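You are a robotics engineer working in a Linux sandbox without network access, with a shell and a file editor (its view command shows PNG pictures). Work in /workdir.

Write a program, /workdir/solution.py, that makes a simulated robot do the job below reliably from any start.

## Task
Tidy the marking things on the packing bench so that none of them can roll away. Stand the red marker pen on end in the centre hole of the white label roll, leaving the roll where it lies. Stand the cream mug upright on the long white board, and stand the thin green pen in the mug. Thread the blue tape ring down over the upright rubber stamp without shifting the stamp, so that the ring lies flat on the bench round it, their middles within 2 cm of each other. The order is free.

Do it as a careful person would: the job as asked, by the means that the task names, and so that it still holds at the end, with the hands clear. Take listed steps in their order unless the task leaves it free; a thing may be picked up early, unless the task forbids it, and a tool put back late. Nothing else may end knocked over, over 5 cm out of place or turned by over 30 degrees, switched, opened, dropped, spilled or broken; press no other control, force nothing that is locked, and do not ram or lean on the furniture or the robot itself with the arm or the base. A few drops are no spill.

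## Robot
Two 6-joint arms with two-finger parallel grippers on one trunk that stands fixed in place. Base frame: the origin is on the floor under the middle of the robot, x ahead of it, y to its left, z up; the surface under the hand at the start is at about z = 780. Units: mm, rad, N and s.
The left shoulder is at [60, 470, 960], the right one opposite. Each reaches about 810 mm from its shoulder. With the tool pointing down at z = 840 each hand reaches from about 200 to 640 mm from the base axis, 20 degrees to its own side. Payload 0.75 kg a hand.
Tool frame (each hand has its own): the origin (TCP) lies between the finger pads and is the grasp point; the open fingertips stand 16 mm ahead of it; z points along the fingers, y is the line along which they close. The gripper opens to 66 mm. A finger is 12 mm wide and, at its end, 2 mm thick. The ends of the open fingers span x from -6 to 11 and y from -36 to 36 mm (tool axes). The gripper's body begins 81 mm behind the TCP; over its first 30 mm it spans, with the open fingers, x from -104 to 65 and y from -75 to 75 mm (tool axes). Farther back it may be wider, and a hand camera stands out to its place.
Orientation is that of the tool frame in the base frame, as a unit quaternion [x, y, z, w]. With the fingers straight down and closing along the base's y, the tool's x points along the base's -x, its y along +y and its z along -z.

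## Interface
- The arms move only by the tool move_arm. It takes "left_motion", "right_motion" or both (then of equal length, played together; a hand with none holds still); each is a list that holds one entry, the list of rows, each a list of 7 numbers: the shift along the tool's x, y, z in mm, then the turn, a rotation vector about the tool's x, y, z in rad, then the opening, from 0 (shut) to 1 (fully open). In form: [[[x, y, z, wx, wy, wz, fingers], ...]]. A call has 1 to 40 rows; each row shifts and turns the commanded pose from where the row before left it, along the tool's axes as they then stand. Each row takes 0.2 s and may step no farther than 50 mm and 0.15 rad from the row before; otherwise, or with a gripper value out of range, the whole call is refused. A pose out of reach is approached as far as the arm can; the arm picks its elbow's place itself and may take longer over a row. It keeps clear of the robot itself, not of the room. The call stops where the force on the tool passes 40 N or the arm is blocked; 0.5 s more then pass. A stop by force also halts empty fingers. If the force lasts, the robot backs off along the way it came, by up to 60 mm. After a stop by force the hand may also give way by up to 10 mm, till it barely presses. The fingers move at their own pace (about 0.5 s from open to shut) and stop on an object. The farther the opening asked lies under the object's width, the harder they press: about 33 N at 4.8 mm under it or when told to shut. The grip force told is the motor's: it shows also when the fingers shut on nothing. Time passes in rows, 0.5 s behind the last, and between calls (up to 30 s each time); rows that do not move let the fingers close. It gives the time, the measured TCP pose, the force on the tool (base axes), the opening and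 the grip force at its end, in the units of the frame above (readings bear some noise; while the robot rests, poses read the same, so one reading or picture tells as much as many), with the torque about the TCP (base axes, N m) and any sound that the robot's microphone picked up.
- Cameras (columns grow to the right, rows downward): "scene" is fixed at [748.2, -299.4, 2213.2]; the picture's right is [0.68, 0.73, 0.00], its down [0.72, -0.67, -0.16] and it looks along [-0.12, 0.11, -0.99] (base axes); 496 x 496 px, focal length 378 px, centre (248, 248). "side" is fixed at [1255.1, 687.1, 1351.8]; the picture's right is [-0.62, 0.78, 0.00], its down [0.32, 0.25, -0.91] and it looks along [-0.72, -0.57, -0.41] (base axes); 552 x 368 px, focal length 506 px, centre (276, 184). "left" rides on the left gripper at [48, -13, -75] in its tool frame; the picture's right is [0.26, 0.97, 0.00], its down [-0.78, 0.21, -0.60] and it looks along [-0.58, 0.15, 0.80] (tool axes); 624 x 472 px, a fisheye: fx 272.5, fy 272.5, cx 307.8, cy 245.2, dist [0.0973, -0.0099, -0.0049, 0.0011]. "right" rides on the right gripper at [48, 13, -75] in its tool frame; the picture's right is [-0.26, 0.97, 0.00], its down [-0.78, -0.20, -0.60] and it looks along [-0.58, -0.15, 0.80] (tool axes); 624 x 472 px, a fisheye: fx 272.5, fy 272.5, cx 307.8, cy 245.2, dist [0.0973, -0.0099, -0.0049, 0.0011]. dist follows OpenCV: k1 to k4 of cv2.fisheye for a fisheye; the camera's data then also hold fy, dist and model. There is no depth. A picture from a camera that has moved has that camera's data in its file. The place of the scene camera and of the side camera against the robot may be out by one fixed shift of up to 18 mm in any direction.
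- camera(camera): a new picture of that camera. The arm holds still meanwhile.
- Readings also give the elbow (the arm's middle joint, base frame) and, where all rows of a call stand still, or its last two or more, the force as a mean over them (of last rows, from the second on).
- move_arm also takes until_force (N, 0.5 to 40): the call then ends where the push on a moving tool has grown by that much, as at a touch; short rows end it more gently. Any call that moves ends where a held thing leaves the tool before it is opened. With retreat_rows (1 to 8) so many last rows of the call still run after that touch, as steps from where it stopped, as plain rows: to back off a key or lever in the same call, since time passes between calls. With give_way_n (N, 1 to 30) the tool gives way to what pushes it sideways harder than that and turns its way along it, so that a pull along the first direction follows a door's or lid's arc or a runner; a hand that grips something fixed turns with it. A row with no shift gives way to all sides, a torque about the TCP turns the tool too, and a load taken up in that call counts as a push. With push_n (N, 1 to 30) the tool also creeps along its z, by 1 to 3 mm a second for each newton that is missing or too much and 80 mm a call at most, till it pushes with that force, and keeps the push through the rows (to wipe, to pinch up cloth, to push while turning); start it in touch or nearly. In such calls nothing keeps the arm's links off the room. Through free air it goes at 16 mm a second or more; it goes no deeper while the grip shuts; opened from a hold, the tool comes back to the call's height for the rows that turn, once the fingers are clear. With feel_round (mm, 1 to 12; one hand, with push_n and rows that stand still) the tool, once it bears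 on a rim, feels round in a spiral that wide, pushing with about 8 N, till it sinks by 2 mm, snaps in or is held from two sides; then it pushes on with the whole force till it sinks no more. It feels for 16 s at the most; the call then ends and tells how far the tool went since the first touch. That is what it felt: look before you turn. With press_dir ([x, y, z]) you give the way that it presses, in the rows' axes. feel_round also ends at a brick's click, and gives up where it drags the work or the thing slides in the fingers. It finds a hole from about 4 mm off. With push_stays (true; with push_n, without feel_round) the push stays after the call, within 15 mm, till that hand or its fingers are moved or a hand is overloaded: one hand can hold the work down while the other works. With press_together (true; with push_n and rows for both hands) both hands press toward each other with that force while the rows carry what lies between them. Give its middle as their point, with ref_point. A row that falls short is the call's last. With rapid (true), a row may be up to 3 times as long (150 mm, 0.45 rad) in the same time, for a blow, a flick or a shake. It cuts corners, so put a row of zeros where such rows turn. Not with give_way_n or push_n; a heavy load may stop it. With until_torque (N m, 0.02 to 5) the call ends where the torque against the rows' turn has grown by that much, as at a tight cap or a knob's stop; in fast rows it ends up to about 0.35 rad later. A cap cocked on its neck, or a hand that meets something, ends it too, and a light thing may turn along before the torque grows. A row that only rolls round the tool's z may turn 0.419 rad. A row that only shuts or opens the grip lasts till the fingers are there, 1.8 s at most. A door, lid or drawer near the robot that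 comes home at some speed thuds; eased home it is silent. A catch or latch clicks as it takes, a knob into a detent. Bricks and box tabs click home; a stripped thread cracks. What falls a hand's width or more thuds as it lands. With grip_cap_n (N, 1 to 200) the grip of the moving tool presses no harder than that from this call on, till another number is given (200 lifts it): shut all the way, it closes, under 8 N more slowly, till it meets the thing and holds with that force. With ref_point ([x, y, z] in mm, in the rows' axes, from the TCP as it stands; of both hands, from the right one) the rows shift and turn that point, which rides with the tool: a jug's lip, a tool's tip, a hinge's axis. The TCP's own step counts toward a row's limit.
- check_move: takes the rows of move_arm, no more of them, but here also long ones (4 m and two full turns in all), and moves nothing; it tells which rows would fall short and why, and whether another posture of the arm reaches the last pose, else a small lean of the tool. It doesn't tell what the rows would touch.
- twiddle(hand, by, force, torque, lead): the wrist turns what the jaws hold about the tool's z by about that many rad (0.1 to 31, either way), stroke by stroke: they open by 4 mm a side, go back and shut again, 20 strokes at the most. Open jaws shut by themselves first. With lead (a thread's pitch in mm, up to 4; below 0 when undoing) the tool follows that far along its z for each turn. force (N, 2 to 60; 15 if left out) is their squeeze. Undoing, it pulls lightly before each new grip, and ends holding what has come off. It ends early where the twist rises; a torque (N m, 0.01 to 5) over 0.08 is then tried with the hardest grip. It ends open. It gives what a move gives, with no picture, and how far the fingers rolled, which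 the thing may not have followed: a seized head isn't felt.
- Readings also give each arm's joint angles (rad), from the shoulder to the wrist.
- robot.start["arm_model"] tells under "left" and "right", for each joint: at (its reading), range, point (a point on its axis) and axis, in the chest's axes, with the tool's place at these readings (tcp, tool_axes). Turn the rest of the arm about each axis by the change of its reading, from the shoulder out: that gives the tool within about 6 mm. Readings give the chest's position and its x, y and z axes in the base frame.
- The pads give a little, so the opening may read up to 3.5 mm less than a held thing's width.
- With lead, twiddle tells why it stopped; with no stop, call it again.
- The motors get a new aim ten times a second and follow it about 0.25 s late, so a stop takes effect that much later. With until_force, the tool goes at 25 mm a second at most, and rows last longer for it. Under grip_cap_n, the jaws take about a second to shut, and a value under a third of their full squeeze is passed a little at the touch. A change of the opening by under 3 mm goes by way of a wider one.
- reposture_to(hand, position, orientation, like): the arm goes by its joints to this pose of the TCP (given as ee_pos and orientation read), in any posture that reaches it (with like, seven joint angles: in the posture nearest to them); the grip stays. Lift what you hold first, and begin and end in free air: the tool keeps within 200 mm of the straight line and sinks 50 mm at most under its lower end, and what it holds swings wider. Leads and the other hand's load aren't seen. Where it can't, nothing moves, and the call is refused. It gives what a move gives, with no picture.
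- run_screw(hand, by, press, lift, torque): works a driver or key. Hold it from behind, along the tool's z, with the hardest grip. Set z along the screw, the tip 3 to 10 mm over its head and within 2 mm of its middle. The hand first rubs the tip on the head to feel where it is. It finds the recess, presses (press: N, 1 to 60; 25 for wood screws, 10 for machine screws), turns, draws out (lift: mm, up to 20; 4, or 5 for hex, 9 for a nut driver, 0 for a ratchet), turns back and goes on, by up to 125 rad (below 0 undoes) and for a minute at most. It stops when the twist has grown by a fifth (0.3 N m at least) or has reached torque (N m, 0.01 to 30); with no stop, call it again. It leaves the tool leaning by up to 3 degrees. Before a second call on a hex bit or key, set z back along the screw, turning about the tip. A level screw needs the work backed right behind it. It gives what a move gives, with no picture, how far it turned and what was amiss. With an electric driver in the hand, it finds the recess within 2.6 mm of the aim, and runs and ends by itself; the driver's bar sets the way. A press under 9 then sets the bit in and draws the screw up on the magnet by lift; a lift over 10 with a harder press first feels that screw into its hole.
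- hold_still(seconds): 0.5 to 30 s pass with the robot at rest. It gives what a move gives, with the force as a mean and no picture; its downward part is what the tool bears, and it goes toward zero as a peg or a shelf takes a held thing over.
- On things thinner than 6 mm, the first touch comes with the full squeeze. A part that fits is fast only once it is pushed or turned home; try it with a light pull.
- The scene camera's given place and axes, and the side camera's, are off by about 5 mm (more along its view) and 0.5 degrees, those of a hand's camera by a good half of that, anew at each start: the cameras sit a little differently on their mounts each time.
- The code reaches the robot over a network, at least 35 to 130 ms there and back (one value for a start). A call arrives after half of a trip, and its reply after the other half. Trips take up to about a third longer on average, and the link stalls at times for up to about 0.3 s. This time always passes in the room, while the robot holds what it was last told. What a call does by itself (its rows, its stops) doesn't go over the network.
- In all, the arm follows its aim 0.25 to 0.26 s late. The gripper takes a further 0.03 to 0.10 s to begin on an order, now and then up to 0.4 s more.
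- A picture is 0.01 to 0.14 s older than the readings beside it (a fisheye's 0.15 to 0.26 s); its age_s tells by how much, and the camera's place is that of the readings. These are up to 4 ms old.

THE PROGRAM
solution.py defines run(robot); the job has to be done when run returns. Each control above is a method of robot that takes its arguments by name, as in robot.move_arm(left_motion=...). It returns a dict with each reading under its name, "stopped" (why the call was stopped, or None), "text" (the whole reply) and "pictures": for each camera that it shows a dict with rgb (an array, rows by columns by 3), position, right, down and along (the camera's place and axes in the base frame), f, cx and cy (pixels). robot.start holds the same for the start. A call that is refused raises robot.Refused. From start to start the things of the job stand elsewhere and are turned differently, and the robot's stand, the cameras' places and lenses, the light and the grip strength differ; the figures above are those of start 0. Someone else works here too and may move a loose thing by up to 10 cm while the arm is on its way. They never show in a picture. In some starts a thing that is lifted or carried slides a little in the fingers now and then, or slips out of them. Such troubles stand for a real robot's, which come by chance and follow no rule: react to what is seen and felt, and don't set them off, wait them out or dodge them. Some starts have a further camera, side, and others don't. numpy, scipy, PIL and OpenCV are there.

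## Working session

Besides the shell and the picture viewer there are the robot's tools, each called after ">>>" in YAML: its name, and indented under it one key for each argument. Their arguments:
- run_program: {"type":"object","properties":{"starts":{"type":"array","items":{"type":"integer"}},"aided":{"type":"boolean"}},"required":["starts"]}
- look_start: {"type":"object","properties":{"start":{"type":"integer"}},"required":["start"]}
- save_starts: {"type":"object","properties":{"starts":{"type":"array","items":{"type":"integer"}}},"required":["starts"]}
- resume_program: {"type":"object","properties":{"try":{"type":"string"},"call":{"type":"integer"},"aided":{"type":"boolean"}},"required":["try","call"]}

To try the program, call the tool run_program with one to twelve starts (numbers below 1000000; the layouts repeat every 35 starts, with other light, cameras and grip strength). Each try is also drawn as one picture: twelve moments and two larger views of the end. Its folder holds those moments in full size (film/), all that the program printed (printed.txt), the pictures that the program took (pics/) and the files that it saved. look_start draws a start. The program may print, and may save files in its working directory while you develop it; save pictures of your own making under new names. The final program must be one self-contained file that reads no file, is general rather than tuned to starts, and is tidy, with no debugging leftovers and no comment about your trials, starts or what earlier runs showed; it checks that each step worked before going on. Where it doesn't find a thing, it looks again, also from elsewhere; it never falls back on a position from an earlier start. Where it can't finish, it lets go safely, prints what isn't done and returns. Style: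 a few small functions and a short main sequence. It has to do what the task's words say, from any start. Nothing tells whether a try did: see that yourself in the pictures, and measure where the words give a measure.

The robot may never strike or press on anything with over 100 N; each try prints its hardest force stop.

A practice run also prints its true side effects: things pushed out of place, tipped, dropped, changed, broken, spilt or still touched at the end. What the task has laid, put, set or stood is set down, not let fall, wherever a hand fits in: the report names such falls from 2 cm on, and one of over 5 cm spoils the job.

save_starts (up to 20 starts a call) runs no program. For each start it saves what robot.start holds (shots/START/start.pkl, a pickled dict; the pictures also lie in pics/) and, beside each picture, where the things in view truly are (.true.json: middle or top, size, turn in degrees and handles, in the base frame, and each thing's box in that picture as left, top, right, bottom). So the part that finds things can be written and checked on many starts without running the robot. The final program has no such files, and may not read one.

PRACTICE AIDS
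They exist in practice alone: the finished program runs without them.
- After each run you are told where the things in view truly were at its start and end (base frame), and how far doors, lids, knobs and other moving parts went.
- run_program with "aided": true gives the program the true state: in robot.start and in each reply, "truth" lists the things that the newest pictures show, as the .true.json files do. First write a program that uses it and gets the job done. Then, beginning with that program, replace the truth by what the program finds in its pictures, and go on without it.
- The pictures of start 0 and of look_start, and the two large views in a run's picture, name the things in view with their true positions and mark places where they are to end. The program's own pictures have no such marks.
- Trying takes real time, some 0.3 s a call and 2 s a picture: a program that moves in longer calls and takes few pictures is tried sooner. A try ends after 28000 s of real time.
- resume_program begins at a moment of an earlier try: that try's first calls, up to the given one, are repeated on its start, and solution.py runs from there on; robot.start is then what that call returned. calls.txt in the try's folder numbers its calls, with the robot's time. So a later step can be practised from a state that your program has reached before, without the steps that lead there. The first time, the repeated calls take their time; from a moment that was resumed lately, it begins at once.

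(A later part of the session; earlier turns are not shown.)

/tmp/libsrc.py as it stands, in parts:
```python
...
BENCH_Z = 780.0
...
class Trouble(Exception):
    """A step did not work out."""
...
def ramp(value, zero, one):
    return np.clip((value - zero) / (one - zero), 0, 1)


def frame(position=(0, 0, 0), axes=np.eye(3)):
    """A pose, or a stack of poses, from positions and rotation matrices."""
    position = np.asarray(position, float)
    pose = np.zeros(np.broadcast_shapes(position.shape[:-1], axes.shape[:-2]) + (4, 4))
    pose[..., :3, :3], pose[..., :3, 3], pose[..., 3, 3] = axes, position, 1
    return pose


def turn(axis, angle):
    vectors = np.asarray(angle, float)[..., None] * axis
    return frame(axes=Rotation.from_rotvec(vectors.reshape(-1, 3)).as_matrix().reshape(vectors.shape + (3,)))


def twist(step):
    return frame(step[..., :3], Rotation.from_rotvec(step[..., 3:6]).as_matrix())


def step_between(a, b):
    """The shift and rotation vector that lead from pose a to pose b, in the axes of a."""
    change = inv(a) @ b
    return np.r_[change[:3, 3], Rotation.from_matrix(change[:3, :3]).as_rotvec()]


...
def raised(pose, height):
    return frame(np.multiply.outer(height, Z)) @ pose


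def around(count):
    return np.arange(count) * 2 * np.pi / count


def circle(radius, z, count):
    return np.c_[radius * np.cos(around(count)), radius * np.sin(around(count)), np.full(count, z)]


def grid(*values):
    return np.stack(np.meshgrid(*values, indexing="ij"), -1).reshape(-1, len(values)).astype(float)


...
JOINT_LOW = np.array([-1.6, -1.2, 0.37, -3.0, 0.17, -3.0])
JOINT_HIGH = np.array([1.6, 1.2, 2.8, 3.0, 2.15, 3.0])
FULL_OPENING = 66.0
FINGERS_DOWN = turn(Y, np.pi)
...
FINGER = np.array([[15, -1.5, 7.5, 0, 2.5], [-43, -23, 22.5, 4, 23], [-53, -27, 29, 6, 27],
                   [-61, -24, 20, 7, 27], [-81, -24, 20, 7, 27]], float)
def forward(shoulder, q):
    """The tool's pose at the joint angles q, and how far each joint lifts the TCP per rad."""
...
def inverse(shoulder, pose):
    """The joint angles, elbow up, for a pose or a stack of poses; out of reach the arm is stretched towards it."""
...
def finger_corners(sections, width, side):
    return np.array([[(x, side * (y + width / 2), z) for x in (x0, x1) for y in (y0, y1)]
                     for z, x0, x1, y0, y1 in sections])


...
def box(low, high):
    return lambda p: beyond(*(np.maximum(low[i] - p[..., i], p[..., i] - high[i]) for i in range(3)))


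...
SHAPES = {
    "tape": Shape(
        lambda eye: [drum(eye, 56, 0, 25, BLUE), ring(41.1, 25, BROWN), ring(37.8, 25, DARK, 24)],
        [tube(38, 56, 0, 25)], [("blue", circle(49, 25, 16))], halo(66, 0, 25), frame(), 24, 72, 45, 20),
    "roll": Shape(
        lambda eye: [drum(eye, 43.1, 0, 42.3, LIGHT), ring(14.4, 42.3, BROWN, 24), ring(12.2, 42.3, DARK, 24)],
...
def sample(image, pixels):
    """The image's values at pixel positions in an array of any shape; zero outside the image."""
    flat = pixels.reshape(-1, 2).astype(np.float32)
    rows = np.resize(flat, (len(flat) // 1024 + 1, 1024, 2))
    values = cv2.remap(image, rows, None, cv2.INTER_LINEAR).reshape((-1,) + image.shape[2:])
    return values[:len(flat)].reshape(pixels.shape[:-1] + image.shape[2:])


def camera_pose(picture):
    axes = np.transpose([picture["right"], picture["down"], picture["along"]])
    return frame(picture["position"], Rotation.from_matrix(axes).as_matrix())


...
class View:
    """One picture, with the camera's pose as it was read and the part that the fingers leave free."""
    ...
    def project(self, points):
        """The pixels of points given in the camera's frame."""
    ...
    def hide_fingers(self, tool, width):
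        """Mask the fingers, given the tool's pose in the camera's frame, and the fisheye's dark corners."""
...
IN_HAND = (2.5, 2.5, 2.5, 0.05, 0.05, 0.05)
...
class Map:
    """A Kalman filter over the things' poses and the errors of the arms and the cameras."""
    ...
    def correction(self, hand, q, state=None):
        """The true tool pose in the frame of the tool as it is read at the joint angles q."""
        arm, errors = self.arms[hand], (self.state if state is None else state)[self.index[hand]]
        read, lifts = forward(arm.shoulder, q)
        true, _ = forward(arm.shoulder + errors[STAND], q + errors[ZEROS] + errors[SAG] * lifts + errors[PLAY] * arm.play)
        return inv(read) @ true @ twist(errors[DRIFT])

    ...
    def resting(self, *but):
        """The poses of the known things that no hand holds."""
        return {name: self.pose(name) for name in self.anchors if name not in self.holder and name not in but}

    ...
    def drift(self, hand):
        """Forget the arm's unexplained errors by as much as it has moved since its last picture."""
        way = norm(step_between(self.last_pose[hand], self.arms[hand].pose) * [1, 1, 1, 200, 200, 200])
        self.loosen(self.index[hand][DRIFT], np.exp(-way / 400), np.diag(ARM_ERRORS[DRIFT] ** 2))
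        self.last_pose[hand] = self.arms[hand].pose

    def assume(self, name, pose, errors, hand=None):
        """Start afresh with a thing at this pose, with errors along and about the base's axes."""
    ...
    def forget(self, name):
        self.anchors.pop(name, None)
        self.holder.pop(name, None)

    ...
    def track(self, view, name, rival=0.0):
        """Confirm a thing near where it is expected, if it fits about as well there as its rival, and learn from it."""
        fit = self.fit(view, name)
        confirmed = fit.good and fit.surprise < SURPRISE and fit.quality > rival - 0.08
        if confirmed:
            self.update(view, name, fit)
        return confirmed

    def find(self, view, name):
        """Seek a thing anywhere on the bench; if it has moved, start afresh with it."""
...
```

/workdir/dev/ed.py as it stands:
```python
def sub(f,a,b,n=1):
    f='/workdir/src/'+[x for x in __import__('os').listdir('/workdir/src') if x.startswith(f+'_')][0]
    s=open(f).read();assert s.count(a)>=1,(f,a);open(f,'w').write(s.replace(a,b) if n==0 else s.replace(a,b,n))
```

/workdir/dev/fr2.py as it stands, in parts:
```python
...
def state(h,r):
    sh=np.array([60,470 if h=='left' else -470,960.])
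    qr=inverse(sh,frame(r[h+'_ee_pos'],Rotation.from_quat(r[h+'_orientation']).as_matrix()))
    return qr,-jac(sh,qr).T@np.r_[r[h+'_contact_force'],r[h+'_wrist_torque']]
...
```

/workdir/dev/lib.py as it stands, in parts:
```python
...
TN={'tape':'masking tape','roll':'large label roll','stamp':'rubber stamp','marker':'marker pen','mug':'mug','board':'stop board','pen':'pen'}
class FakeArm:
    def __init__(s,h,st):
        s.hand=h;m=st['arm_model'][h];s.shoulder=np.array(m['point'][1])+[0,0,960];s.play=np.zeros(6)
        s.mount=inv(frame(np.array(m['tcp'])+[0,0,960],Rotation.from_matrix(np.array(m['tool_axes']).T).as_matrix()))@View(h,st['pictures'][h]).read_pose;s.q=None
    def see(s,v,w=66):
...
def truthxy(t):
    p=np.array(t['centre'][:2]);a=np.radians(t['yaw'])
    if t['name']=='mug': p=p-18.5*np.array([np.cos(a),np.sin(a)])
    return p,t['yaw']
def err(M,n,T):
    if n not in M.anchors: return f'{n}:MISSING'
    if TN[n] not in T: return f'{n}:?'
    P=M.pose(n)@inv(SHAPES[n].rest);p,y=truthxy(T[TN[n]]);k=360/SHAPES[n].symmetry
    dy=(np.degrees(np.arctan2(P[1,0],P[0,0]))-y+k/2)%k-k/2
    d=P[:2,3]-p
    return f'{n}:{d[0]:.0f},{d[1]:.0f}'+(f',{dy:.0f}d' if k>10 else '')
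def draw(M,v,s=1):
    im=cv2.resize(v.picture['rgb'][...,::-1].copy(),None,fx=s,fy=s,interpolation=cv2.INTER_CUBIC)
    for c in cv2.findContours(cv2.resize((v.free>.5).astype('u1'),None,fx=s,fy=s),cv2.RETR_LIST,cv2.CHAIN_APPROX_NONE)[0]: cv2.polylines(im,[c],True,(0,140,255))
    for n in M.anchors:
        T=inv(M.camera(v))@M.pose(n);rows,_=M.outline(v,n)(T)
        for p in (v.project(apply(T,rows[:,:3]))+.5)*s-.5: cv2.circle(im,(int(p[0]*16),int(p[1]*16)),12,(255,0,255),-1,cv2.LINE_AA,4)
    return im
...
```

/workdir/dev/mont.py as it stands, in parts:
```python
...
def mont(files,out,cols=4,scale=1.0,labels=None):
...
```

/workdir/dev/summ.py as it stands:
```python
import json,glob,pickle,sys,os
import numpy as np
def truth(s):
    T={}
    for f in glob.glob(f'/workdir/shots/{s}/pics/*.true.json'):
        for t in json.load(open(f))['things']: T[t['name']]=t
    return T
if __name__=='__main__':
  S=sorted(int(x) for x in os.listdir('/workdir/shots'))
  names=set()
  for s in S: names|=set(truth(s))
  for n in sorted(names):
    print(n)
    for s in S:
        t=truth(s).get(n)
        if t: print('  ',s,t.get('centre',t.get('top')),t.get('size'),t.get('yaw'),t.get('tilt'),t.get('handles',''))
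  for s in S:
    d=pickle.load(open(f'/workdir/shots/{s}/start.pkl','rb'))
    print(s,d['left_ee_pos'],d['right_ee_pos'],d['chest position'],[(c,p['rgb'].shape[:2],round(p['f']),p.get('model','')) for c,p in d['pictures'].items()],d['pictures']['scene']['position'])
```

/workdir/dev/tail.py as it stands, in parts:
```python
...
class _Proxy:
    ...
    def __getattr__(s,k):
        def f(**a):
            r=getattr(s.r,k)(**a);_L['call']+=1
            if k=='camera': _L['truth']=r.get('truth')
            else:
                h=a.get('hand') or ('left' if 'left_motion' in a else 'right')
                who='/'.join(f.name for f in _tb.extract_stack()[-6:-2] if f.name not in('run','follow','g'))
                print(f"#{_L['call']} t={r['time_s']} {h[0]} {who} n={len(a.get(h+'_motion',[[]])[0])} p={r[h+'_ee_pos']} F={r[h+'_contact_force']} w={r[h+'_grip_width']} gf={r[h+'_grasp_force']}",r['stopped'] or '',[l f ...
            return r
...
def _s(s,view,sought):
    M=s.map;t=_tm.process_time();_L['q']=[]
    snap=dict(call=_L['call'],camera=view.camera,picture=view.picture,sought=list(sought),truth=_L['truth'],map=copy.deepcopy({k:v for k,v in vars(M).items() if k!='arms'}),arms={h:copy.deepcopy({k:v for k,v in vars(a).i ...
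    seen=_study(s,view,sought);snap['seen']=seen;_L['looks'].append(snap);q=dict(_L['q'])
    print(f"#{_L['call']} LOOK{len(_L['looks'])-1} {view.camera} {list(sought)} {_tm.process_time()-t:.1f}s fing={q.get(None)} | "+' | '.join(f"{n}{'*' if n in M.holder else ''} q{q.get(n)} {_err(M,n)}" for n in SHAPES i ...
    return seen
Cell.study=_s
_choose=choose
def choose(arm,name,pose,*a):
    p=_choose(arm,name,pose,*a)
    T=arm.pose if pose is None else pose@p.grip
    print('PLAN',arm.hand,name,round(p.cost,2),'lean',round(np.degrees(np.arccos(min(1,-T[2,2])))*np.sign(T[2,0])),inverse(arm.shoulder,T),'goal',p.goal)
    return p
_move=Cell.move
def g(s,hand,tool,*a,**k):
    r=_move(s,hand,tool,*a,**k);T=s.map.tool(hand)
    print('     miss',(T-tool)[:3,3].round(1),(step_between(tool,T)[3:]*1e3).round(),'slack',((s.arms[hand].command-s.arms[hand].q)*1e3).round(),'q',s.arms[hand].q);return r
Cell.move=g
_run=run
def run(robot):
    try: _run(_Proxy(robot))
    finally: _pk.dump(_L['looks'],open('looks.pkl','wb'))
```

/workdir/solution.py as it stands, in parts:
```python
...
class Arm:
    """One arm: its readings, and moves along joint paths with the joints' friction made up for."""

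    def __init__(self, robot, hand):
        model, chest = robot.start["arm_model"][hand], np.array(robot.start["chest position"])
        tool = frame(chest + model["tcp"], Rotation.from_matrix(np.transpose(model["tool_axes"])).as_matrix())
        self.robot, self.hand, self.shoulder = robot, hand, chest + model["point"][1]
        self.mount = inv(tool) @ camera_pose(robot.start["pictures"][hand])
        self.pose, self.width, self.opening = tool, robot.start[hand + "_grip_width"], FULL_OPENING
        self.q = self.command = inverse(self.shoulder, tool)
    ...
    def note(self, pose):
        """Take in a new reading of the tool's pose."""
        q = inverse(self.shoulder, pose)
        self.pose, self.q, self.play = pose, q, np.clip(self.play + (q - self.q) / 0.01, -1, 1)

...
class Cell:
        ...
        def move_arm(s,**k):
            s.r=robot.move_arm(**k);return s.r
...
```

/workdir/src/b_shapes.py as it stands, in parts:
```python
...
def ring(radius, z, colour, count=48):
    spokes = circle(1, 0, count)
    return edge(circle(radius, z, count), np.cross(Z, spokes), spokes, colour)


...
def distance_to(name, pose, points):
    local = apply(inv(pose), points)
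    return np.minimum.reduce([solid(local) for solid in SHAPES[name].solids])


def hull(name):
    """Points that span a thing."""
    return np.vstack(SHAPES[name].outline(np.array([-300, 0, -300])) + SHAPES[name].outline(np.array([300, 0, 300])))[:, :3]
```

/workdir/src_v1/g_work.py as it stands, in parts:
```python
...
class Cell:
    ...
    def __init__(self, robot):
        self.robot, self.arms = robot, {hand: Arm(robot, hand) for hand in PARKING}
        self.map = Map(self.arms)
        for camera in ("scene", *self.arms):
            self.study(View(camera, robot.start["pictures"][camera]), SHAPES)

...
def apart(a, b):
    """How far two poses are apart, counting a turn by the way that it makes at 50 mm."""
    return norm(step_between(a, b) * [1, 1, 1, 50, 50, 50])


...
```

```bash
cd /workdir && cat > src/e_arm.py <<'E'
# ---------------------------------------------------------------- moving an arm

# Friction keeps a joint this far behind its command, and farther by the second value per mm of its lever.
FRICTION, LEVER_FRICTION = np.array([[1.5, 5, 4.5, 1, 1.5, 1], [0, 0.024, 0, 0, 0, 0]]) * 1e-3
ROW_SHIFT, ROW_TURN, MOST_ROWS = 45.0, 0.14, 40
# With the elbow bent less than this, friction alone can read as a force that stops a move.
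STRETCHED = 1.05


class Arm:
    """One arm: its readings, and moves along joint paths with the joints' friction made up for."""

    def __init__(self, robot, hand):
        model, chest = robot.start["arm_model"][hand], np.array(robot.start["chest position"])
        tool = frame(chest + model["tcp"], Rotation.from_matrix(np.transpose(model["tool_axes"])).as_matrix())
        self.robot, self.hand, self.shoulder = robot, hand, chest + model["point"][1]
        self.mount = inv(tool) @ camera_pose(robot.start["pictures"][hand])
        self.pose, self.width, self.opening = tool, robot.start[hand + "_grip_width"], FULL_OPENING
        self.q = self.command = inverse(self.shoulder, tool)
        self.play, self.push, self.offset = np.zeros((3, 6))

    def note(self, pose):
        """Take in a new reading of the tool's pose."""
        q = inverse(self.shoulder, pose)
        self.pose, self.q, self.play = pose, q, np.clip(self.play + (q - self.q) / 0.01, -1, 1)

    def rows(self, commands):
        poses = [forward(self.shoulder, q)[0] for q in commands]
        return np.array([step_between(a, b) for a, b in zip(poses, poses[1:])])

    def send(self, rows):
        """Play rows of steps at the present opening; returns why they were stopped, if they were."""
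        rows = np.c_[rows, np.full(len(rows), self.opening / FULL_OPENING)].tolist()
        for first in range(0, len(rows), MOST_ROWS):
            reply = self.robot.move_arm(**{self.hand + "_motion": [rows[first:first + MOST_ROWS]]})
            self.note(frame(reply[self.hand + "_ee_pos"], Rotation.from_quat(reply[self.hand + "_orientation"]).as_matrix()))
            self.width = reply[self.hand + "_grip_width"]
            if reply["stopped"]:
                self.command = self.q
                return reply["stopped"]
        return None

    def drive(self, path, pace):
        """Pass through these joint angles, easing in and out; returns why the arm was stopped, if it was."""
        path, leads = np.vstack([self.q, np.clip(path, JOINT_LOW, JOINT_HIGH)]), []
        for before, q in zip(path, path[1:]):
            self.push = np.clip(self.push + (q - before) / 0.002, -1, 1)
            leads.append(self.push * (FRICTION + LEVER_FRICTION * np.abs(forward(self.shoulder, q)[1])))
        commands = np.vstack([self.command, path + [leads[0], *leads] + self.offset])
        sizes = norm(self.rows(commands).reshape(-1, 2, 3), axis=2) / [ROW_SHIFT, ROW_TURN]
        way = np.r_[0, np.cumsum(sizes.max(axis=1))] / pace
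        count = int(way[-1]) + 3
        speeds = np.minimum(np.minimum(np.arange(count), np.arange(count)[::-1]) * 0.45 + 0.3, 1)
        marks = np.r_[0, np.cumsum(speeds) / speeds.sum(), 1] * way[-1]
        self.command = commands[-1]
        stopped = self.send(self.rows(np.transpose([np.interp(marks, way, joint) for joint in commands.T])))
        if not stopped:
            self.offset = self.command - leads[-1] - self.q
        return stopped

    def follow(self, path, pace):
        """Drive along a path to its end, going on after stops that the stretched arm's friction explains."""
        for _ in range(4):
            stopped = self.drive(path, pace)
            if not stopped:
                return
            if "force" not in stopped or self.q[2] > STRETCHED:
                break
            path = path[norm(np.subtract(path, self.q), axis=1).argmin():]
        raise Trouble(f"the {self.hand} arm {stopped}")

    def grip(self, opening):
        self.opening = opening
        if self.send(np.zeros((2, 6))):
            self.send(np.zeros((2, 6)))


E
cat > src/f_plan.py <<'E'
# ---------------------------------------------------------------- choosing grips and ways

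# tools: the tool's possible poses in the thing's frame. Then the openings to approach, to hold and to let go,
# and the least and the most width that is read while the thing is held.
Grips = namedtuple("Grips", "tools costs approach hold release widths")
# poses: the thing's possible poses in the target's frame. stages: heights above them at which to look and correct.
Goal = namedtuple("Goal", "target poses costs stages")
Plan = namedtuple("Plan", "cost hand grip spot")
FURNITURE = [box((-300, -2000, 0), (2000, 2000, BENCH_Z)), box((-300, -600, 0), (178, 600, 833)),
             box((-300, -45, 0), (100, 45, 2000))]
BODY = np.r_[grid(np.linspace(-104, 65, 9), np.linspace(-75, 75, 7), [-81, -111]), grid([-45, 45], [-45, 45], [-160, -220])]
# The point in the tool's frame that its camera sees best.
SIGHT = np.array([6, 0, 192])


def finger_points(width):
    heights = np.arange(15, -81, -8)
    sections = np.transpose([np.interp(heights, FINGER[::-1, 0], column) for column in FINGER[::-1].T])
    corners = np.vstack([finger_corners(sections, width, side) for side in (1, -1)])
    return np.linspace(corners[:, :2], corners[:, 2:], 4).reshape(-1, 3)


def clearance(points, things, furniture=FURNITURE):
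    """The least distance of each set of points from the things and the furniture."""
    gaps = [solid(points) for solid in furniture] + [distance_to(name, pose, points) for name, pose in things.items()]
    return np.min(gaps, axis=(0, -1))


def crowding(tools, width, things):
    """The cost of the hand's nearness to anything at these tool poses; the fingers may touch the bench."""
    fingers = clearance(apply(tools, finger_points(width)), things, FURNITURE[1:])
    body = clearance(apply(tools, BODY), things)
    return 3 * ramp(fingers, 15, 0) ** 2 + 3 * ramp(body, 30, 0) ** 2 + np.where((fingers < 2) | (body < 6), np.inf, 0)


def strain(arm, tools, heights):
    """The cost of the joints' nearness to their limits at these tool poses and at some heights above them."""
    q = np.array([inverse(arm.shoulder, raised(tools, height)) for height in (0, *heights)])
    room = np.minimum(q - JOINT_LOW, JOINT_HIGH - q).min(axis=0) / [1, 0.25, 0.8, 1, 1, 1]
    unfit = (room.min(axis=-1) < 0.12) | (np.ptp(q, axis=0).max(axis=-1) > 1.2)
    return ramp(room, 0.7, 0) ** 2 @ [1, 1, 4, 1, 1, 1] + np.where(unfit, np.inf, 0)


def leaning(side, degrees):
    """Tool axes that close along y; with a positive lean the camera is on the upper side."""
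    return turn(Z, side * np.pi) @ FINGERS_DOWN @ turn(Y, np.radians(degrees))


def rim_grips():
    """Grips on the mug's wall, away from its handle."""
    bearing, side, lean = grid(np.arange(60, 301, 20), [0, 1], np.arange(0, -61, -5)).T
    tools = turn(Z, np.radians(bearing - 90)) @ frame([0, 36, 95]) @ leaning(side, lean) @ frame([-3, 0, 8])
    return Grips(tools, (lean / 50) ** 2 + ((bearing - 180) / 240) ** 2, 36, 0, 28, (2.5, 11))


def inside_grips():
    """Grips that spread the fingers inside the tape ring."""
    heading, lean = grid(around(24), np.arange(-20, 21, 5)).T
    tools = turn(Z, heading) @ frame(25 * Z) @ leaning(0, lean) @ frame([-3, 0, 4])
    return Grips(tools, (lean / 15) ** 2, 30, FULL_OPENING, 46, (47, 63.5))


def rod_grips(radius, depth, spots, best_spot):
    """Grips across a lying rod, with the fingertips this deep below its axis."""
    spot, side, lean = grid(spots, [0, 1], np.arange(-35, 36, 5)).T
    tips = frame(np.c_[spot, 0 * spot, 4.5 * np.abs(np.sin(np.radians(lean))) - depth])
    tools = turn(Y, -np.pi / 2) @ tips @ leaning(side, lean) @ frame([-3, 0, -15])
    costs = ((np.abs(lean) - 30) / 25) ** 2 + 0.5 * (lean < 0) + ((np.abs(spot) - best_spot) / 40) ** 2
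    return Grips(tools, costs, 2 * radius + 24, 0, 2 * radius + 22, (2 * radius - 6, 2 * radius + 4))


def on_board():
    x, y, heading = grid([-24, -12, 0, 12, 24], np.linspace(-136, 136, 19), around(24)).T
    margin = np.minimum(71 - np.abs(x), 186 - np.abs(y))
    return Goal("board", frame(np.c_[x, y, 0 * x + 16]) @ turn(Z, heading), ramp(margin, 75, 45) ** 2, (22,))


def in_mug():
    heading, slant, end = grid(around(36), np.radians(np.arange(-20, 21, 5)), [0, np.pi]).T
    poses = frame(50 * Z) @ turn(Z, heading) @ turn(Y, slant) @ frame(np.outer(71 - 43 / np.cos(slant), Z)) @ turn(Y, end)
    return Goal("mug", poses, (slant / 0.44) ** 2, (105, 45))


def centred(target, height, stages):
    return Goal(target, frame(height * Z) @ turn(Z, around(72)), np.zeros(72), stages)


def on_bench(name, things):
    """Free places to lay a thing down, best where both arms reach."""
    x, y, heading = grid(np.arange(240, 441, 25), np.arange(-360, 361, 30), around(12)).T
    poses = frame(np.c_[x, y, 0 * x + BENCH_Z]) @ turn(Z, heading) @ SHAPES[name].rest
    room = clearance(apply(poses, hull(name)[::3]), things, FURNITURE[1:])
    costs = np.abs(y) / 50 + x / 200 + 3 * ramp(room, 50, 15) ** 2
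    return Goal(None, poses[room > 15], costs[room > 15], (25,))


def choose(arm, pose, grips, goal, things):
    """The best pair of a grip on the thing at this pose and a spot for it; with no pose it is held already."""
    tools, costs, target = grips.tools, grips.costs, things.get(goal.target, frame())
    if pose is not None:
        costs = costs + strain(arm, pose @ tools, (50, 100))
        fit = np.isfinite(costs)
        tools, costs = tools[fit], costs[fit] + crowding(pose @ tools[fit], grips.approach, things)
    best = Plan(np.inf, arm.hand, None, None)
    for i in np.argsort(costs):
        if costs[i] + goal.costs.min() >= best.cost:
            break
        places, start = target @ goal.poses @ tools[i], arm.q if pose is None else inverse(arm.shoulder, pose @ tools[i])
        totals = costs[i] + goal.costs + 0.15 * norm(inverse(arm.shoulder, places) - start, axis=1)
        open_spots = np.flatnonzero(totals < best.cost)
        totals[open_spots] += strain(arm, places[open_spots], goal.stages[:1])
        for j in np.argsort(totals)[:80]:
            if totals[j] >= best.cost:
                break
            total = totals[j] + crowding(places[j], grips.release, things)
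            if total < best.cost:
                best = Plan(total, arm.hand, tools[i], goal.poses[j])
    return best


def viewpoint(arm, point, best_lean, load, things):
    """The best tool pose from which the hand's camera sees a point, near the present posture, and its cost."""
    heading, lean = grid(around(24), np.arange(-60, 41, 10)).T
    tools = frame(point) @ turn(Z, heading) @ leaning(0, lean) @ frame(-SIGHT)
    costs = strain(arm, tools, ()) + 0.3 * norm(inverse(arm.shoulder, tools) - arm.q, axis=1)
    costs += 9 * ramp(clearance(apply(tools, load), things), 40, 10) + (0 if best_lean is None else ((lean - best_lean) / 25) ** 2)
    return costs.min(), tools[costs.argmin()]


E
cat > src/g_cell.py <<'E'
# ---------------------------------------------------------------- the robot at its bench

PARKING = {"left": (270, 560, 1040), "right": (270, -560, 1040)}
LOOKOUTS = [(330, 0), (330, 230), (330, 460), (520, 350), (560, 120), (520, -150), (330, -230), (400, -450)]
FROM_ABOVE, FROM_ASIDE = 10, -20


class Cell:
    """The robot, with what it knows of the bench. One arm works at a time, while the other is parked."""

    def __init__(self, robot):
        self.robot, self.arms = robot, {hand: Arm(robot, hand) for hand in PARKING}
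        self.map, self.hand, self.view = Map(self.arms), "left", None
        for camera in ("scene", *self.arms):
            self.study(View(camera, robot.start["pictures"][camera]), SHAPES)

    @property
    def arm(self):
        return self.arms[self.hand]

    @property
    def tool(self):
        return self.map.tool(self.hand)

    def study(self, view, sought):
        """Learn from a picture, searching it for the sought things; returns the names of all that were seen."""
        self.view = view
        if view.camera in self.arms:
            arm = self.arms[view.camera]
            arm.note(view.read_pose @ inv(arm.mount))
            self.map.drift(view.camera)
            self.map.calibrate_mount(view, arm.width)
            view.hide_fingers(inv(self.map.camera(view)) @ self.map.tool(view.camera), arm.width)
        return {name for name in SHAPES if self.map.observe(view, name, name in sought)}

    def look(self, *sought, camera=None):
        camera = camera or self.hand
        return self.study(View(camera, self.robot.camera(camera=camera)["pictures"][camera]), sought)

    def joints(self, tool):
        """The joint readings at which the tool truly has this pose."""
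        q = inverse(self.arm.shoulder, tool)
        for _ in range(3):
            q = inverse(self.arm.shoulder, tool @ inv(self.map.correction(self.hand, q)))
        return q

    def load(self):
        """Points that span the hand and what it holds, in the tool's frame."""
        held = [apply(inv(self.tool) @ self.map.pose(name), hull(name)) for name in self.map.holder]
        return np.vstack([BODY[::2], finger_points(FULL_OPENING)[::5], *held])

    def move(self, tool, pace=0.5):
        """Move the tool in a straight line."""
        line = self.tool @ twist(np.outer(np.linspace(1 / 6, 1, 6), step_between(self.tool, tool)))
        self.arm.follow([self.joints(pose) for pose in line], pace)

    def settle(self, tool, within):
        """Correct the tool's place, in free air, until it is this near the pose."""
        for _ in range(3):
            if norm((self.tool - tool)[:3, 3] * [1, 1, 0.3]) > within or apart(self.tool, tool) > 4 * within:
                self.move(tool)

    def travel(self, tool):
        """Go to a pose by the joints, rising as far as the hand and its load need to clear what is on the way."""
        arm, heights = self.arm, np.arange(0, 160, 10)
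        path = np.linspace(arm.q, self.joints(tool), 24)
        tools = np.array([forward(arm.shoulder, q)[0] @ self.map.correction(self.hand, q) for q in path])
        gaps = clearance(apply(raised(tools, heights[:, None]), self.load()), self.map.resting())
        lifts = np.max((gaps < np.clip(gaps[0, [0, -1]].min() - 3, 10, 25)) * (heights[:, None] + 10), axis=0)
        lifts = maximum_filter1d(np.minimum(np.maximum.accumulate(lifts), np.maximum.accumulate(lifts[::-1])[::-1]), 7)
        lifts = uniform_filter1d(lifts.astype(float), 5)
        lifted = [inverse(arm.shoulder, raised(forward(arm.shoulder, q)[0], lift)) for q, lift in zip(path, lifts)]
        arm.follow(np.unwrap([*lifted, path[-1]], axis=0), 0.7 if self.map.holder else 1.0)

    def park(self, hand):
        self.hand = hand
        if norm(self.arm.pose[:3, 3] - PARKING[hand]) > 60:
            self.travel(frame(PARKING[hand]) @ FINGERS_DOWN)

    def use(self, hand):
        self.park("left" if hand == "right" else "right")
        self.hand = hand

    def look_at(self, point, lean, *sought):
        """Look at a point from close by, with the hand that holds something or else with the one that does it best."""
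        views = {hand: viewpoint(self.arms[hand], point, lean, self.load(), self.map.resting())
                 for hand in self.map.holder.values() or self.arms}
        hand = min(views, key=lambda hand: views[hand][0] + 1.5 * (hand != self.hand))
        if np.isinf(views[hand][0]):
            return self.look(*sought, camera="scene")
        self.use(hand)
        self.travel(views[hand][1])
        return self.look(*sought)

    def inspect(self, name, lean, *sought):
        points = apply(self.map.pose(name), hull(name))
        return self.look_at(np.r_[self.map.pose(name)[:2, 3], points[:, 2].max() - 10], lean, *sought)

    def locate(self, name):
        """Make sure that a thing's place is known, looking from more and more places."""
        if name in self.map.anchors or name in self.look(name) or name in self.look(name, camera="scene"):
            return
        for x, y in LOOKOUTS:
            if name in self.look_at((x, y, BENCH_Z + 90), 0, name) or name in self.look(name, camera="scene"):
                return
        raise Trouble(f"the {name} is nowhere to be seen")


E
rm src/g_work.py; cat > src/h_work.py <<'E'
# ---------------------------------------------------------------- the job

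Job = namedtuple("Job", "words grips goal")
JOBS = {
    "mug": Job("stand the mug on the board", rim_grips(), on_board()),
    "pen": Job("stand the pen in the mug", rod_grips(5, 6.5, [-45, -37, 37, 45], 37), in_mug()),
    "tape": Job("thread the tape ring over the stamp", inside_grips(), centred("stamp", 0, (90, 27, 8))),
    "marker": Job("stand the marker in the roll", rod_grips(8.7, 7.5, [-10, 5, 20, 35], 5), centred("roll", 67.5, (50, 30))),
}
ROUNDS = 5


def best_plan(cell, name, goal):
    plans = [choose(arm, cell.map.pose(name), JOBS[name].grips, goal, cell.map.resting(name)) for arm in cell.arms.values()]
    return min(plans, key=lambda plan: plan.cost)


def prepare(cell, name):
    """See a thing from close by and plan its way: to its goal, or to a place from where the other arm can take it on."""
    cell.locate(JOBS[name].goal.target)
    cell.locate(name)
    if name not in cell.inspect(name, FROM_ABOVE, name):
        cell.map.forget(name)
        cell.locate(name)
        cell.inspect(name, FROM_ABOVE, name)
    for goal in (JOBS[name].goal, on_bench(name, cell.map.resting(name))):
        plan = best_plan(cell, name, goal)
        if plan.grip is not None:
            return plan, goal
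    raise Trouble(f"neither arm has a way to move the {name}")


def approach(cell, name, plan):
    """Bring the fingers to a thing, looking on the way; False if it is no longer where it was."""
    planned = cell.map.pose(name) @ plan.grip
    cell.use(plan.hand)
    cell.arm.opening = JOBS[name].grips.approach
    cell.travel(raised(planned, 35) @ frame(-50 * Z))
    for height, leeway in ((32, 25), (0, 10), (None, 6)):
        seen = name in cell.look()
        grip = cell.map.pose(name) @ plan.grip
        if not seen or apart(grip, planned) > leeway:
            cell.move(raised(planned, 70))
            return False
        if height == 0:
            cell.settle(raised(grip, 32), 2.5)
        if height is not None:
            cell.move(raised(grip, height))
        planned = grip
    return True


def is_held(cell, name):
    least, most = JOBS[name].grips.widths
    return cell.arm.opening == JOBS[name].grips.hold and least < cell.arm.width < most


def pick(cell, name):
    """Grip a thing and lift it a little; returns the goal that it was gripped for."""
    for _ in range(4):
        plan, goal = prepare(cell, name)
        if approach(cell, name, plan):
            break
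    else:
        raise Trouble(f"the {name} is never where it was seen")
    cell.arm.grip(JOBS[name].grips.hold)
    if is_held(cell, name):
        cell.map.assume(name, cell.map.pose(name), IN_HAND, cell.hand)
        cell.move(raised(cell.tool, 25), 0.4)
        cell.look()
    if not is_held(cell, name):
        raise Trouble(f"the {name} is not in the hand")
    return goal


def lower(cell, name, goal, spot):
    """Carry the held thing over a spot and lower it in stages; False if it catches on something on the way down."""
    def tool_at(height):
        pose = cell.map.resting().get(goal.target, frame()) @ spot
        return raised(pose, height) @ inv(cell.map.pose(name)) @ cell.tool

    top = goal.stages[0] + 15
    cell.travel(tool_at(top))
    if goal.target not in cell.look() | {None}:
        if goal.target not in cell.inspect(goal.target, None, goal.target):
            cell.map.forget(goal.target)
            raise Trouble(f"the {goal.target} is not where it was seen")
        cell.travel(tool_at(top))
    for height, next_height in zip((*goal.stages, -2), (*goal.stages[1:], -2, None)):
        cell.move(tool_at(height), 0.3)
        cell.look()
        if not is_held(cell, name):
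            raise Trouble(f"the {name} has slipped out")
        if (cell.tool - tool_at(max(height, 0)))[2, 3] > 7 and height != goal.stages[0]:
            cell.move(raised(cell.tool, top - height))
            return False
        if height > 20 and next_height < 35:
            cell.settle(tool_at(height), 1)
    return True


def let_go(cell, name):
    """Open the fingers and take the hand away upwards."""
    cell.arm.grip(JOBS[name].grips.release)
    if name in cell.map.holder:
        cell.map.assume(name, cell.map.pose(name), IN_HAND)
    cell.move(raised(cell.tool, np.clip(BENCH_Z + 165 - cell.tool[2, 3], 40, 100)))


def place(cell, name, goal):
    """Set the held thing down at a goal."""
    for _ in range(4):
        grips = JOBS[name].grips._replace(tools=[inv(cell.map.pose(name)) @ cell.tool], costs=[0])
        plan = choose(cell.arm, None, grips, goal, cell.map.resting())
        if plan.spot is not None and lower(cell, name, goal, plan.spot):
            return let_go(cell, name)
    raise Trouble(f"the {name} does not go down at its place")


def recover(cell, name):
    """Empty the hand after a trouble: what it still holds is laid on the bench."""
    if is_held(cell, name):
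        cell.move(raised(cell.tool, 40))
        place(cell, name, on_bench(name, cell.map.resting()))
    else:
        let_go(cell, name)


def pen_shows_in_mug(cell):
    """Whether there is something green in the mug's mouth in the latest picture."""
    mouth = np.vstack([circle(radius, 95, 4 * radius) for radius in range(2, 32, 2)])
    pose = inv(cell.map.camera(cell.view)) @ cell.map.pose("mug")
    red, green, _ = sample(cell.view.rgb, cell.view.project(apply(pose, mouth))).T
    greenness = (green - red) / (green + 20)
    return np.mean(greenness > np.median(greenness) + 0.18) > 0.015


def is_done(cell, name):
    """Look whether a thing that was last known near its goal now rests there."""
    goal = JOBS[name].goal
    if name not in cell.map.anchors or goal.target not in cell.map.anchors:
        return False
    spots = cell.map.pose(goal.target) @ goal.poses
    spot = spots[norm((spots - cell.map.pose(name)) * [30, 30, 30, 1], axis=(1, 2)).argmin()]
    if norm((spot - cell.map.pose(name))[:2, 3]) > 60:
        return False
    cell.map.assume(name, spot, AT_GOAL)
    seen = cell.inspect(name, FROM_ASIDE)
    if name == "pen":
        return "mug" in seen and pen_shows_in_mug(cell)
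    misses = (cell.map.pose(goal.target) @ goal.poses - cell.map.pose(name))[:, :3]
    return name in seen and np.min(norm(misses[..., 3] / [16, 16, 6], axis=1) + norm(misses[..., 2], axis=1)) < 1


def attempt(cell, name):
    """Move a thing once; returns whether it is at its goal afterwards."""
    try:
        place(cell, name, pick(cell, name))
    except Trouble as trouble:
        print(f"While trying to {JOBS[name].words}: {trouble}")
        recover(cell, name)
    if is_done(cell, name):
        return True
    cell.map.forget(name)
    return False


def run(robot):
    cell, undone = Cell(robot), list(JOBS)
    try:
        for name in 2 * list(JOBS):
            ready = name in undone and JOBS[name].goal.target not in undone
            if ready and any(attempt(cell, name) for _ in range(3)):
                undone.remove(name)
        cell.park(cell.hand)
    except (Trouble, robot.Refused) as trouble:
        print(f"Giving up: {trouble}")
    for name in undone:
        print(f"Not done: {JOBS[name].words}")
E
cd dev && python3 - <<'E'
from ed import sub
sub('a','def apply(pose, points):','''def apart(a, b):
    """How far two poses are apart, counting a turn by the way that it makes at 50 mm."""
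    return norm(step_between(a, b) * [1, 1, 1, 50, 50, 50])


def apply(pose, points):''')
sub('a','[-1.6, -1.2, 0.37,','[-1.6, -1.2, 0.53,')
sub('d','IN_HAND = (2.5, 2.5, 2.5, 0.05, 0.05, 0.05)','IN_HAND = (2, 2, 2, 0.04, 0.04, 0.04)\nSLID = (7, 7, 7, 0.15, 0.15, 0.15)\nAT_GOAL = (7, 7, 2, 0.05, 0.05, 0.15)')
sub('d','    def calibrate_mount(','''    def observe(self, view, name, sought):
        """Whether a thing shows in the picture; a held one may have slid in the fingers since the last."""
        if name not in self.holder:
            return self.find(view, name) if sought else name in self.anchors and self.track(view, name)
        for errors in (IN_HAND, SLID):
            self.assume(name, self.pose(name), errors, self.holder[name])
            if view.camera == self.holder[name] and self.track(view, name):
                return True
        return False

    def calibrate_mount(''')
sub('c','on_bench = sample(self.colours["bench"], line).max(axis=1) > 0.5','on_bench = sample(self.colours["bench"], line[:, -1]) > 0.5')
E
python3 - <<'E'
s=open('/workdir/dev/tail.py').read()
i=s.index('_choose=choose');j=s.index('_run=run')
s=s[:i]+'''_choose=choose
def _ln(T): return round(np.degrees(np.arccos(min(1,-T[2,2])))*np.sign(T[2,0]))
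def choose(arm,pose,grips,goal,things):
    t=_tm.process_time();p=_choose(arm,pose,grips,goal,things)
    if p.grip is None: print('PLAN none',arm.hand,goal.target,f'{_tm.process_time()-t:.1f}s');return p
    T=arm.pose if pose is None else pose@p.grip;G=things.get(goal.target,frame())@p.spot@p.grip
    print('PLAN',arm.hand,goal.target,round(p.cost,2),'lean',_ln(T),inverse(arm.shoulder,T),'grip',p.grip[:3,3].round(),'->',G[:3,3].round(),_ln(G),inverse(arm.shoulder,G),f'{_tm.process_time()-t:.1f}s')
    return p
_move=Cell.move
def g(s,tool,*a,**k):
    r=_move(s,tool,*a,**k);T=s.tool
    print('     miss',(T-tool)[:3,3].round(1),(step_between(tool,T)[3:]*1e3).round(),'offs',(s.arm.offset*1e3).round(),'q',s.arm.q);return r
Cell.move=g
_done=is_done
def is_done(c,n):
    r=_done(c,n);print('DONE?',n,r);return r
'''+s[j:]
s=s.replace("not in('run','follow','g')","not in('run','follow','g','drive')").replace('[-6:-2]','[-8:-2]')
open('/workdir/dev/tail.py','w').write(s)
E
cat >> lib.py <<'E'
class FakeRobot:
    def __init__(s,n): s.start=pickle.load(open(f'/workdir/shots/{n}/start.pkl','rb'))
E
cat > t_start.py <<'E'
from lib import *
from summ import truth
ims=[];_s=Cell.study
def st(c,v,so):
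    t=time.time();got=_s(c,v,so)
    print(s,v.camera,' '.join(('' if n in got else '~')+err(c.map,n,T) for n in SHAPES),round(time.time()-t,1));ims.append(draw(c.map,v))
Cell.study=st
for s in map(int,sys.argv[1:]):
    T=truth(s);Cell(FakeRobot(s))
mont(ims[:9],'/workdir/view/a.png',3)
E
cat > t_plan.py <<'E'
from lib import *
from summ import truth
def tposes(T):
    P={}
    for n in SHAPES:
        if TN[n] in T:
            p,y=truthxy(T[TN[n]]);P[n]=frame([*p,780])@turn(Z,np.radians(y))@SHAPES[n].rest
    return P
def desc(T):
    return f'p{T[:3,3].round()} lean{np.degrees(np.arccos(-T[2,2]))*np.sign(T[2,0]):.0f}'
if __name__=='__main__':
  for s in map(int,sys.argv[2:]):
    P=tposes(truth(s));R=FakeRobot(s)
    if 'stamp' not in P: P['stamp']=frame([450,0,780])@turn(Z,np.pi/2)
    arms={h:Arm(R,h) for h in('left','right')}
    for n in sys.argv[1].split(','):
      for k in range(2):
        t=time.time();J=JOBS[n];oth={k:v for k,v in P.items() if k!=n}
        for G in(J.goal,on_bench(n,oth)):
            p=min([choose(a,P[n],J.grips,G,oth) for a in arms.values()],key=lambda p:p.cost)
            if p.grip is not None: break
        else: print(s,n,'NO PLAN');break
        goal=P.get(G.target,frame())@p.spot;a=arms[p.hand];A,B=P[n]@p.grip,goal@p.grip
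        print(s,n,p.hand[0],'' if G.target else 'RELAY',round(p.cost,1),desc(A),'q3',inverse(a.shoulder,A)[2].round(2),'c',clearance(apply(A,finger_points(J.grips.approach)),oth,FURNITURE[1:]).round(),clearance(apply(A,BODY),oth).round(),'->',desc(B),inverse(a.shoulder,B),p.spot[:2,3].round(),'c',clearance(apply(B,finger_points(J.grips.release)),oth,FURNITURE[1:]).round(),clearance(apply(B,BODY),oth).round(),f'{time.time()-t:.1f}s')
        P[n]=goal
        if G.target: break
E
timeout 550 python3 t_plan.py mug,pen,tape,marker $(seq 0 9) > /tmp/a.txt 2>&1 & timeout 550 python3 t_plan.py mug,pen,tape,marker $(seq 10 19) > /tmp/b.txt 2>&1; wait; cat /tmp/a.txt /tmp/b.txt | sort -s -k2,2
```

```text
/workdir/dev/t_plan.py:10: RuntimeWarning: invalid value encountered in arccos
/workdir/dev/t_plan.py:10: RuntimeWarning: invalid value encountered in arccos
  return f'p{T[:3,3].round()} lean{np.degrees(np.arccos(-T[2,2]))*np.sign(T[2,0]):.0f}'
  return f'p{T[:3,3].round()} lean{np.degrees(np.arccos(-T[2,2]))*np.sign(T[2,0]):.0f}'
0 marker l  2.2 p[233. 140. 796.] lean10 q3 1.89 c 7.0 25.0 -> p[365.  52. 858.] lean-80 [-0.55  0.9   1.42 -1.4   1.49  2.33] [0. 0.] c 23.0 28.0 1.4s
1 marker l  1.1 p[395. 367. 796.] lean20 q3 2.3 c 102.0 56.0 -> p[405. 195. 860.] lean-70 [-1.1   0.71  1.69  1.17  1.46 -2.42] [0. 0.] c 26.0 47.0 0.2s
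2 marker l  1.1 p[317. 145. 796.] lean10 q3 1.94 c 61.0 26.0 -> p[413.  57. 858.] lean-80 [-0.49  0.92  1.4  -1.48  1.41  2.3 ] [0. 0.] c 23.0 28.0 0.2s
3 marker l  0.5 p[329. 122. 795.] lean30 q3 1.39 c 37.0 31.0 -> p[442.  90. 863.] lean-60 [-0.5   0.61  1.74 -1.48  0.87  2.18] [0. 0.] c 27.0 32.0 0.2s
4 marker l  3.2 p[279. 373. 796.] lean10 q3 2.58 c 49.0 25.0 -> p[323. 174. 858.] lean-80 [-0.34  0.71  1.89 -1.27  1.55  2.61] [0. 0.] c 23.0 28.0 1.2s
5 marker l  2.7 p[244. 177. 796.] lean10 q3 2.25 c 14.0 25.0 -> p[359.  81. 873.] lean-80 [-1.32  0.83  1.53  1.36  1.53 -2.36] [0. 0.] c 38.0 26.0 0.8s
6 marker l  0.5 p[361. 219. 795.] lean30 q3 1.81 c 50.0 33.0 -> p[413. 105. 863.] lean-60 [-0.45  0.75  1.46 -1.1   1.32  2.16] [0. 0.] c 27.0 67.0 0.1s
7 marker l  1.2 p[372. 307. 796.] lean15 q3 2.27 c 117.0 67.0 -> p[459. 130. 859.] lean-75 [-0.33  0.82  1.53 -1.43  1.34  2.32] [0. 0.] c 26.0 37.0 0.4s
8 marker l  2.7 p[235. 259. 796.] lean10 q3 2.49 c 12.0 25.0 -> p[398.  74. 858.] lean-80 [-0.48  0.91  1.4  -1.4   1.5   2.32] [0. 0.] c 23.0 28.0 1.9s
9 marker l RELAY 4.2 p[338. 130. 798.] lean-35 q3 2.09 c 5.0 47.0 -> p[273. -16. 798.] lean-35 [-0.96  0.7   1.55 -0.82  0.79  1.7 ] [265. -30.] c 62.0 27.0 0.2s
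9 marker r  2.4 p[254. -49. 798.] lean-20 q3 1.91 c 15.0 19.0 -> p[412.  91. 870.] lean70 [0.77 0.94 1.15 1.53 0.89 1.17] [0. 0.] c 41.0 20.0 1.6s
10 marker l  1.1 p[287. 177. 796.] lean10 q3 2.01 c 54.0 25.0 -> p[406.  77. 858.] lean-80 [-0.46  0.9   1.44 -1.44  1.46  2.33] [0. 0.] c 23.0 28.0 0.6s
11 marker l  0.5 p[275. 152. 795.] lean30 q3 1.94 c 72.0 33.0 -> p[368.  -2. 863.] lean-60 [-0.69  0.79  1.36 -1.2   1.15  2.03] [0. 0.] c 27.0 67.0 0.1s
12 marker l  0.5 p[286. 192. 796.] lean25 q3 1.72 c 66.0 25.0 -> p[444.  49. 862.] lean-65 [-0.53  0.76  1.5  -1.42  1.03  2.14] [0. 0.] c 26.0 28.0 0.2s
13 marker l  0.4 p[292. 229. 796.] lean25 q3 1.81 c 81.0 30.0 -> p[413.  69. 862.] lean-65 [-0.5   0.84  1.33 -1.19  1.36  2.14] [0. 0.] c 26.0 47.0 0.1s
14 marker l  0.5 p[307. 317. 795.] lean30 q3 2.3 c 91.0 33.0 -> p[411.  65. 863.] lean-60 [-0.53  0.71  1.53 -1.24  1.12  2.11] [0. 0.] c 27.0 67.0 0.1s
15 marker l  1.1 p[378. 293. 796.] lean20 q3 2.28 c 124.0 56.0 -> p[431.  96. 860.] lean-70 [-0.43  0.78  1.53 -1.37  1.27  2.26] [0. 0.] c 26.0 47.0 0.5s
16 marker l  1.2 p[264. 265. 796.] lean10 q3 2.29 c 30.0 25.0 -> p[401.  56. 858.] lean-80 [-0.51  0.93  1.36 -1.43  1.47  2.28] [0. 0.] c 23.0 28.0 0.2s
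17 marker l RELAY 2.1 p[256. 269. 796.] lean15 q3 2.17 c 38.0 51.0 -> p[273.  15. 796.] lean15 [-1.04  0.65  1.53 -0.3   0.85 -1.9 ] [265.   0.] c 40.0 25.0 0.8s
17 marker l  1.4 p[260.  -9. 796.] lean10 q3 1.12 c 26.0 25.0 -> p[413.  51. 858.] lean-80 [-0.5   0.96  1.3  -1.43  1.46  2.25] [0. 0.] c 23.0 28.0 0.7s
18 marker l  1.3 p[254. 259. 796.] lean10 q3 2.33 c 21.0 25.0 -> p[391.  50. 858.] lean-80 [-0.53  0.89  1.44 -1.48  1.41  2.33] [0. 0.] c 23.0 28.0 0.5s
19 marker l  0.6 p[373. 184. 795.] lean30 q3 1.92 c 13.0 33.0 -> p[455. 146. 878.] lean-60 [-1.03  0.73  1.44  1.09  1.34 -2.13] [0. 0.] c 42.0 77.0 0.7s
0 mug l  1.5 p[446. 386. 871.] lean-45 q3 2.13 c 215.0 103.0 -> p[585.  58. 887.] lean-45 [-0.54  0.82  1.05 -0.68  0.7   1.01] [ -12. -121.] c 76.0 109.0 1.3s
1 mug l  1.1 p[313. 477. 870.] lean-35 q3 2.3 c 92.0 101.0 -> p[681. 314. 886.] lean-35 [-0.33  0.76  1.11  0.39  0.75 -0.68] [  0. 121.] c 74.0 122.0 1.0s
2 mug l  3.5 p[313. 250. 874.] lean-60 q3 2.01 c 101.0 78.0 -> p[743. 211. 890.] lean-60 [-0.46  0.97  0.9   0.96  0.43 -1.12] [ 12. -76.] c 80.0 79.0 1.3s
3 mug l  0.6 p[345. 382. 869.] lean-20 q3 2.27 c 131.0 107.0 -> p[606. 276. 885.] lean-20 [-0.43  0.71  1.11  0.29  1.1  -0.95] [  0. 106.] c 72.0 142.0 0.4s
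4 mug l  0.9 p[431. 413. 870.] lean-30 q3 2.15 c 86.0 124.0 -> p[651. 272. 886.] lean-30 [-0.25  0.74  1.12 -0.33  0.85  0.67] [   0. -121.] c 73.0 127.0 0.8s
5 mug l  1.6 p[382. 405. 871.] lean-40 q3 2.23 c 165.0 111.0 -> p[706. 320. 887.] lean-40 [-0.31  0.81  1.05  0.46  0.69 -0.72] [  12. -121.] c 74.0 115.0 0.9s
6 mug l  1.3 p[459. 399. 871.] lean-45 q3 2.16 c 127.0 92.0 -> p[664. 186. 887.] lean-45 [-0.55  0.82  1.07  0.67  0.67 -0.98] [   0. -121.] c 76.0 104.0 0.7s
7 mug l  1.9 p[586. 467. 871.] lean-45 q3 1.35 c 110.0 97.0 -> p[724. 291. 887.] lean-45 [-0.18  0.87  0.97 -0.51  0.62  0.73] [-12. 121.] c 76.0 104.0 1.0s
8 mug l  1.4 p[383. 330. 871.] lean-45 q3 2.08 c 136.0 103.0 -> p[683. 249. 887.] lean-45 [-0.21  0.82  1.06 -0.72  0.74  1.1 ] [  12. -121.] c 76.0 103.0 0.6s
9 mug l  4.0 p[330. 416. 873.] lean-55 q3 2.23 c 108.0 65.0 -> p[676.  82. 889.] lean-55 [-0.5   0.97  0.87 -0.59  0.43  0.71] [24. 30.] c 78.0 93.0 1.7s
10 mug l  1.1 p[474. 403. 870.] lean-35 q3 1.88 c 170.0 119.0 -> p[678. 253. 886.] lean-35 [-0.35  0.78  1.07  0.06  0.68 -0.11] [   0. -121.] c 74.0 119.0 0.9s
11 mug l  1.5 p[382. 284. 871.] lean-40 q3 2.03 c 115.0 95.0 -> p[644. 131. 887.] lean-40 [-0.48  0.82  1.02 -0.26  0.63  0.39] [   0. -121.] c 74.0 111.0 0.8s
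12 mug l  0.6 p[368. 343. 869.] lean-20 q3 2.26 c 117.0 130.0 -> p[570. 173. 885.] lean-20 [-0.46  0.71  1.11 -0.22  1.03  0.67] [   0. -121.] c 72.0 142.0 0.7s
13 mug l  0.8 p[368. 447. 870.] lean-30 q3 2.16 c 158.0 127.0 -> p[647. 268. 886.] lean-30 [-0.42  0.73  1.12  0.35  0.86 -0.73] [  0. 121.] c 73.0 128.0 0.6s
14 mug l  0.7 p[520. 400. 870.] lean-30 q3 1.79 c 105.0 127.0 -> p[668. 276. 886.] lean-30 [-0.31  0.76  1.08 -0.    0.78  0.01] [   0. -106.] c 73.0 127.0 0.7s
15 mug l  0.9 p[493. 423. 870.] lean-30 q3 1.86 c 127.0 127.0 -> p[642. 221. 886.] lean-30 [-0.34  0.76  1.07 -0.27  0.84  0.54] [   0. -121.] c 73.0 129.0 0.8s
16 mug l  1.2 p[500. 202. 870.] lean-35 q3 1.36 c 68.0 119.0 -> p[632. 141. 886.] lean-35 [-0.58  0.81  1.    0.28  0.76 -0.48] [  0. 121.] c 74.0 120.0 0.7s
17 mug l  2.7 p[360. 419. 873.] lean-55 q3 2.18 c 150.0 86.0 -> p[730. 219. 889.] lean-55 [-0.27  0.93  0.94 -0.79  0.48  0.97] [-12. 121.] c 78.0 87.0 0.8s
18 mug l  1.6 p[435. 436. 871.] lean-45 q3 1.88 c 139.0 98.0 -> p[697. 236. 887.] lean-45 [-0.46  0.85  1.    0.61  0.67 -0.89] [-12. 121.] c 76.0 107.0 0.7s
19 mug l  3.0 p[351. 486. 874.] lean-60 q3 2.23 c 126.0 78.0 -> p[647.  56. 890.] lean-60 [-0.5   0.95  0.95 -1.08  0.51  1.3 ] [12. 76.] c 80.0 66.0 1.0s
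0 pen l  1.5 p[286. -47. 795.] lean-15 q3 1.31 c 33.0 23.0 -> p[605.  79. 920.] lean75 [-0.85  0.87  1.16  1.61  0.88  1.18] [0. 0.] c 20.0 56.0 0.3s
1 pen l  0.6 p[313.  89. 793.] lean25 q3 1.28 c 81.0 33.0 -> p[676. 284. 920.] lean-65 [-0.05  0.8   1.19 -1.32  0.93  1.78] [0. 0.] c 20.0 65.0 0.8s
2 pen l  1.3 p[320.  35. 793.] lean15 q3 1.27 c 16.0 23.0 -> p[718. 176. 917.] lean-80 [-0.55  0.93  1.12  2.06  0.56 -2.23] [ 1. -2.] c 13.0 62.0 0.3s
3 pen l  2.4 p[368. -45. 795.] lean-30 q3 0.87 c 19.0 28.0 -> p[613. 251. 924.] lean60 [-0.1   0.71  1.29 -1.18  1.08 -1.33] [0. 0.] c 28.0 73.0 0.5s
4 pen l  2.0 p[244.  27. 795.] lean-10 q3 1.68 c 12.0 30.0 -> p[672. 304. 911.] lean70 [-0.52  0.78  1.33  1.53  0.9   1.15] [-1. -5.] c 13.0 48.0 1.6s
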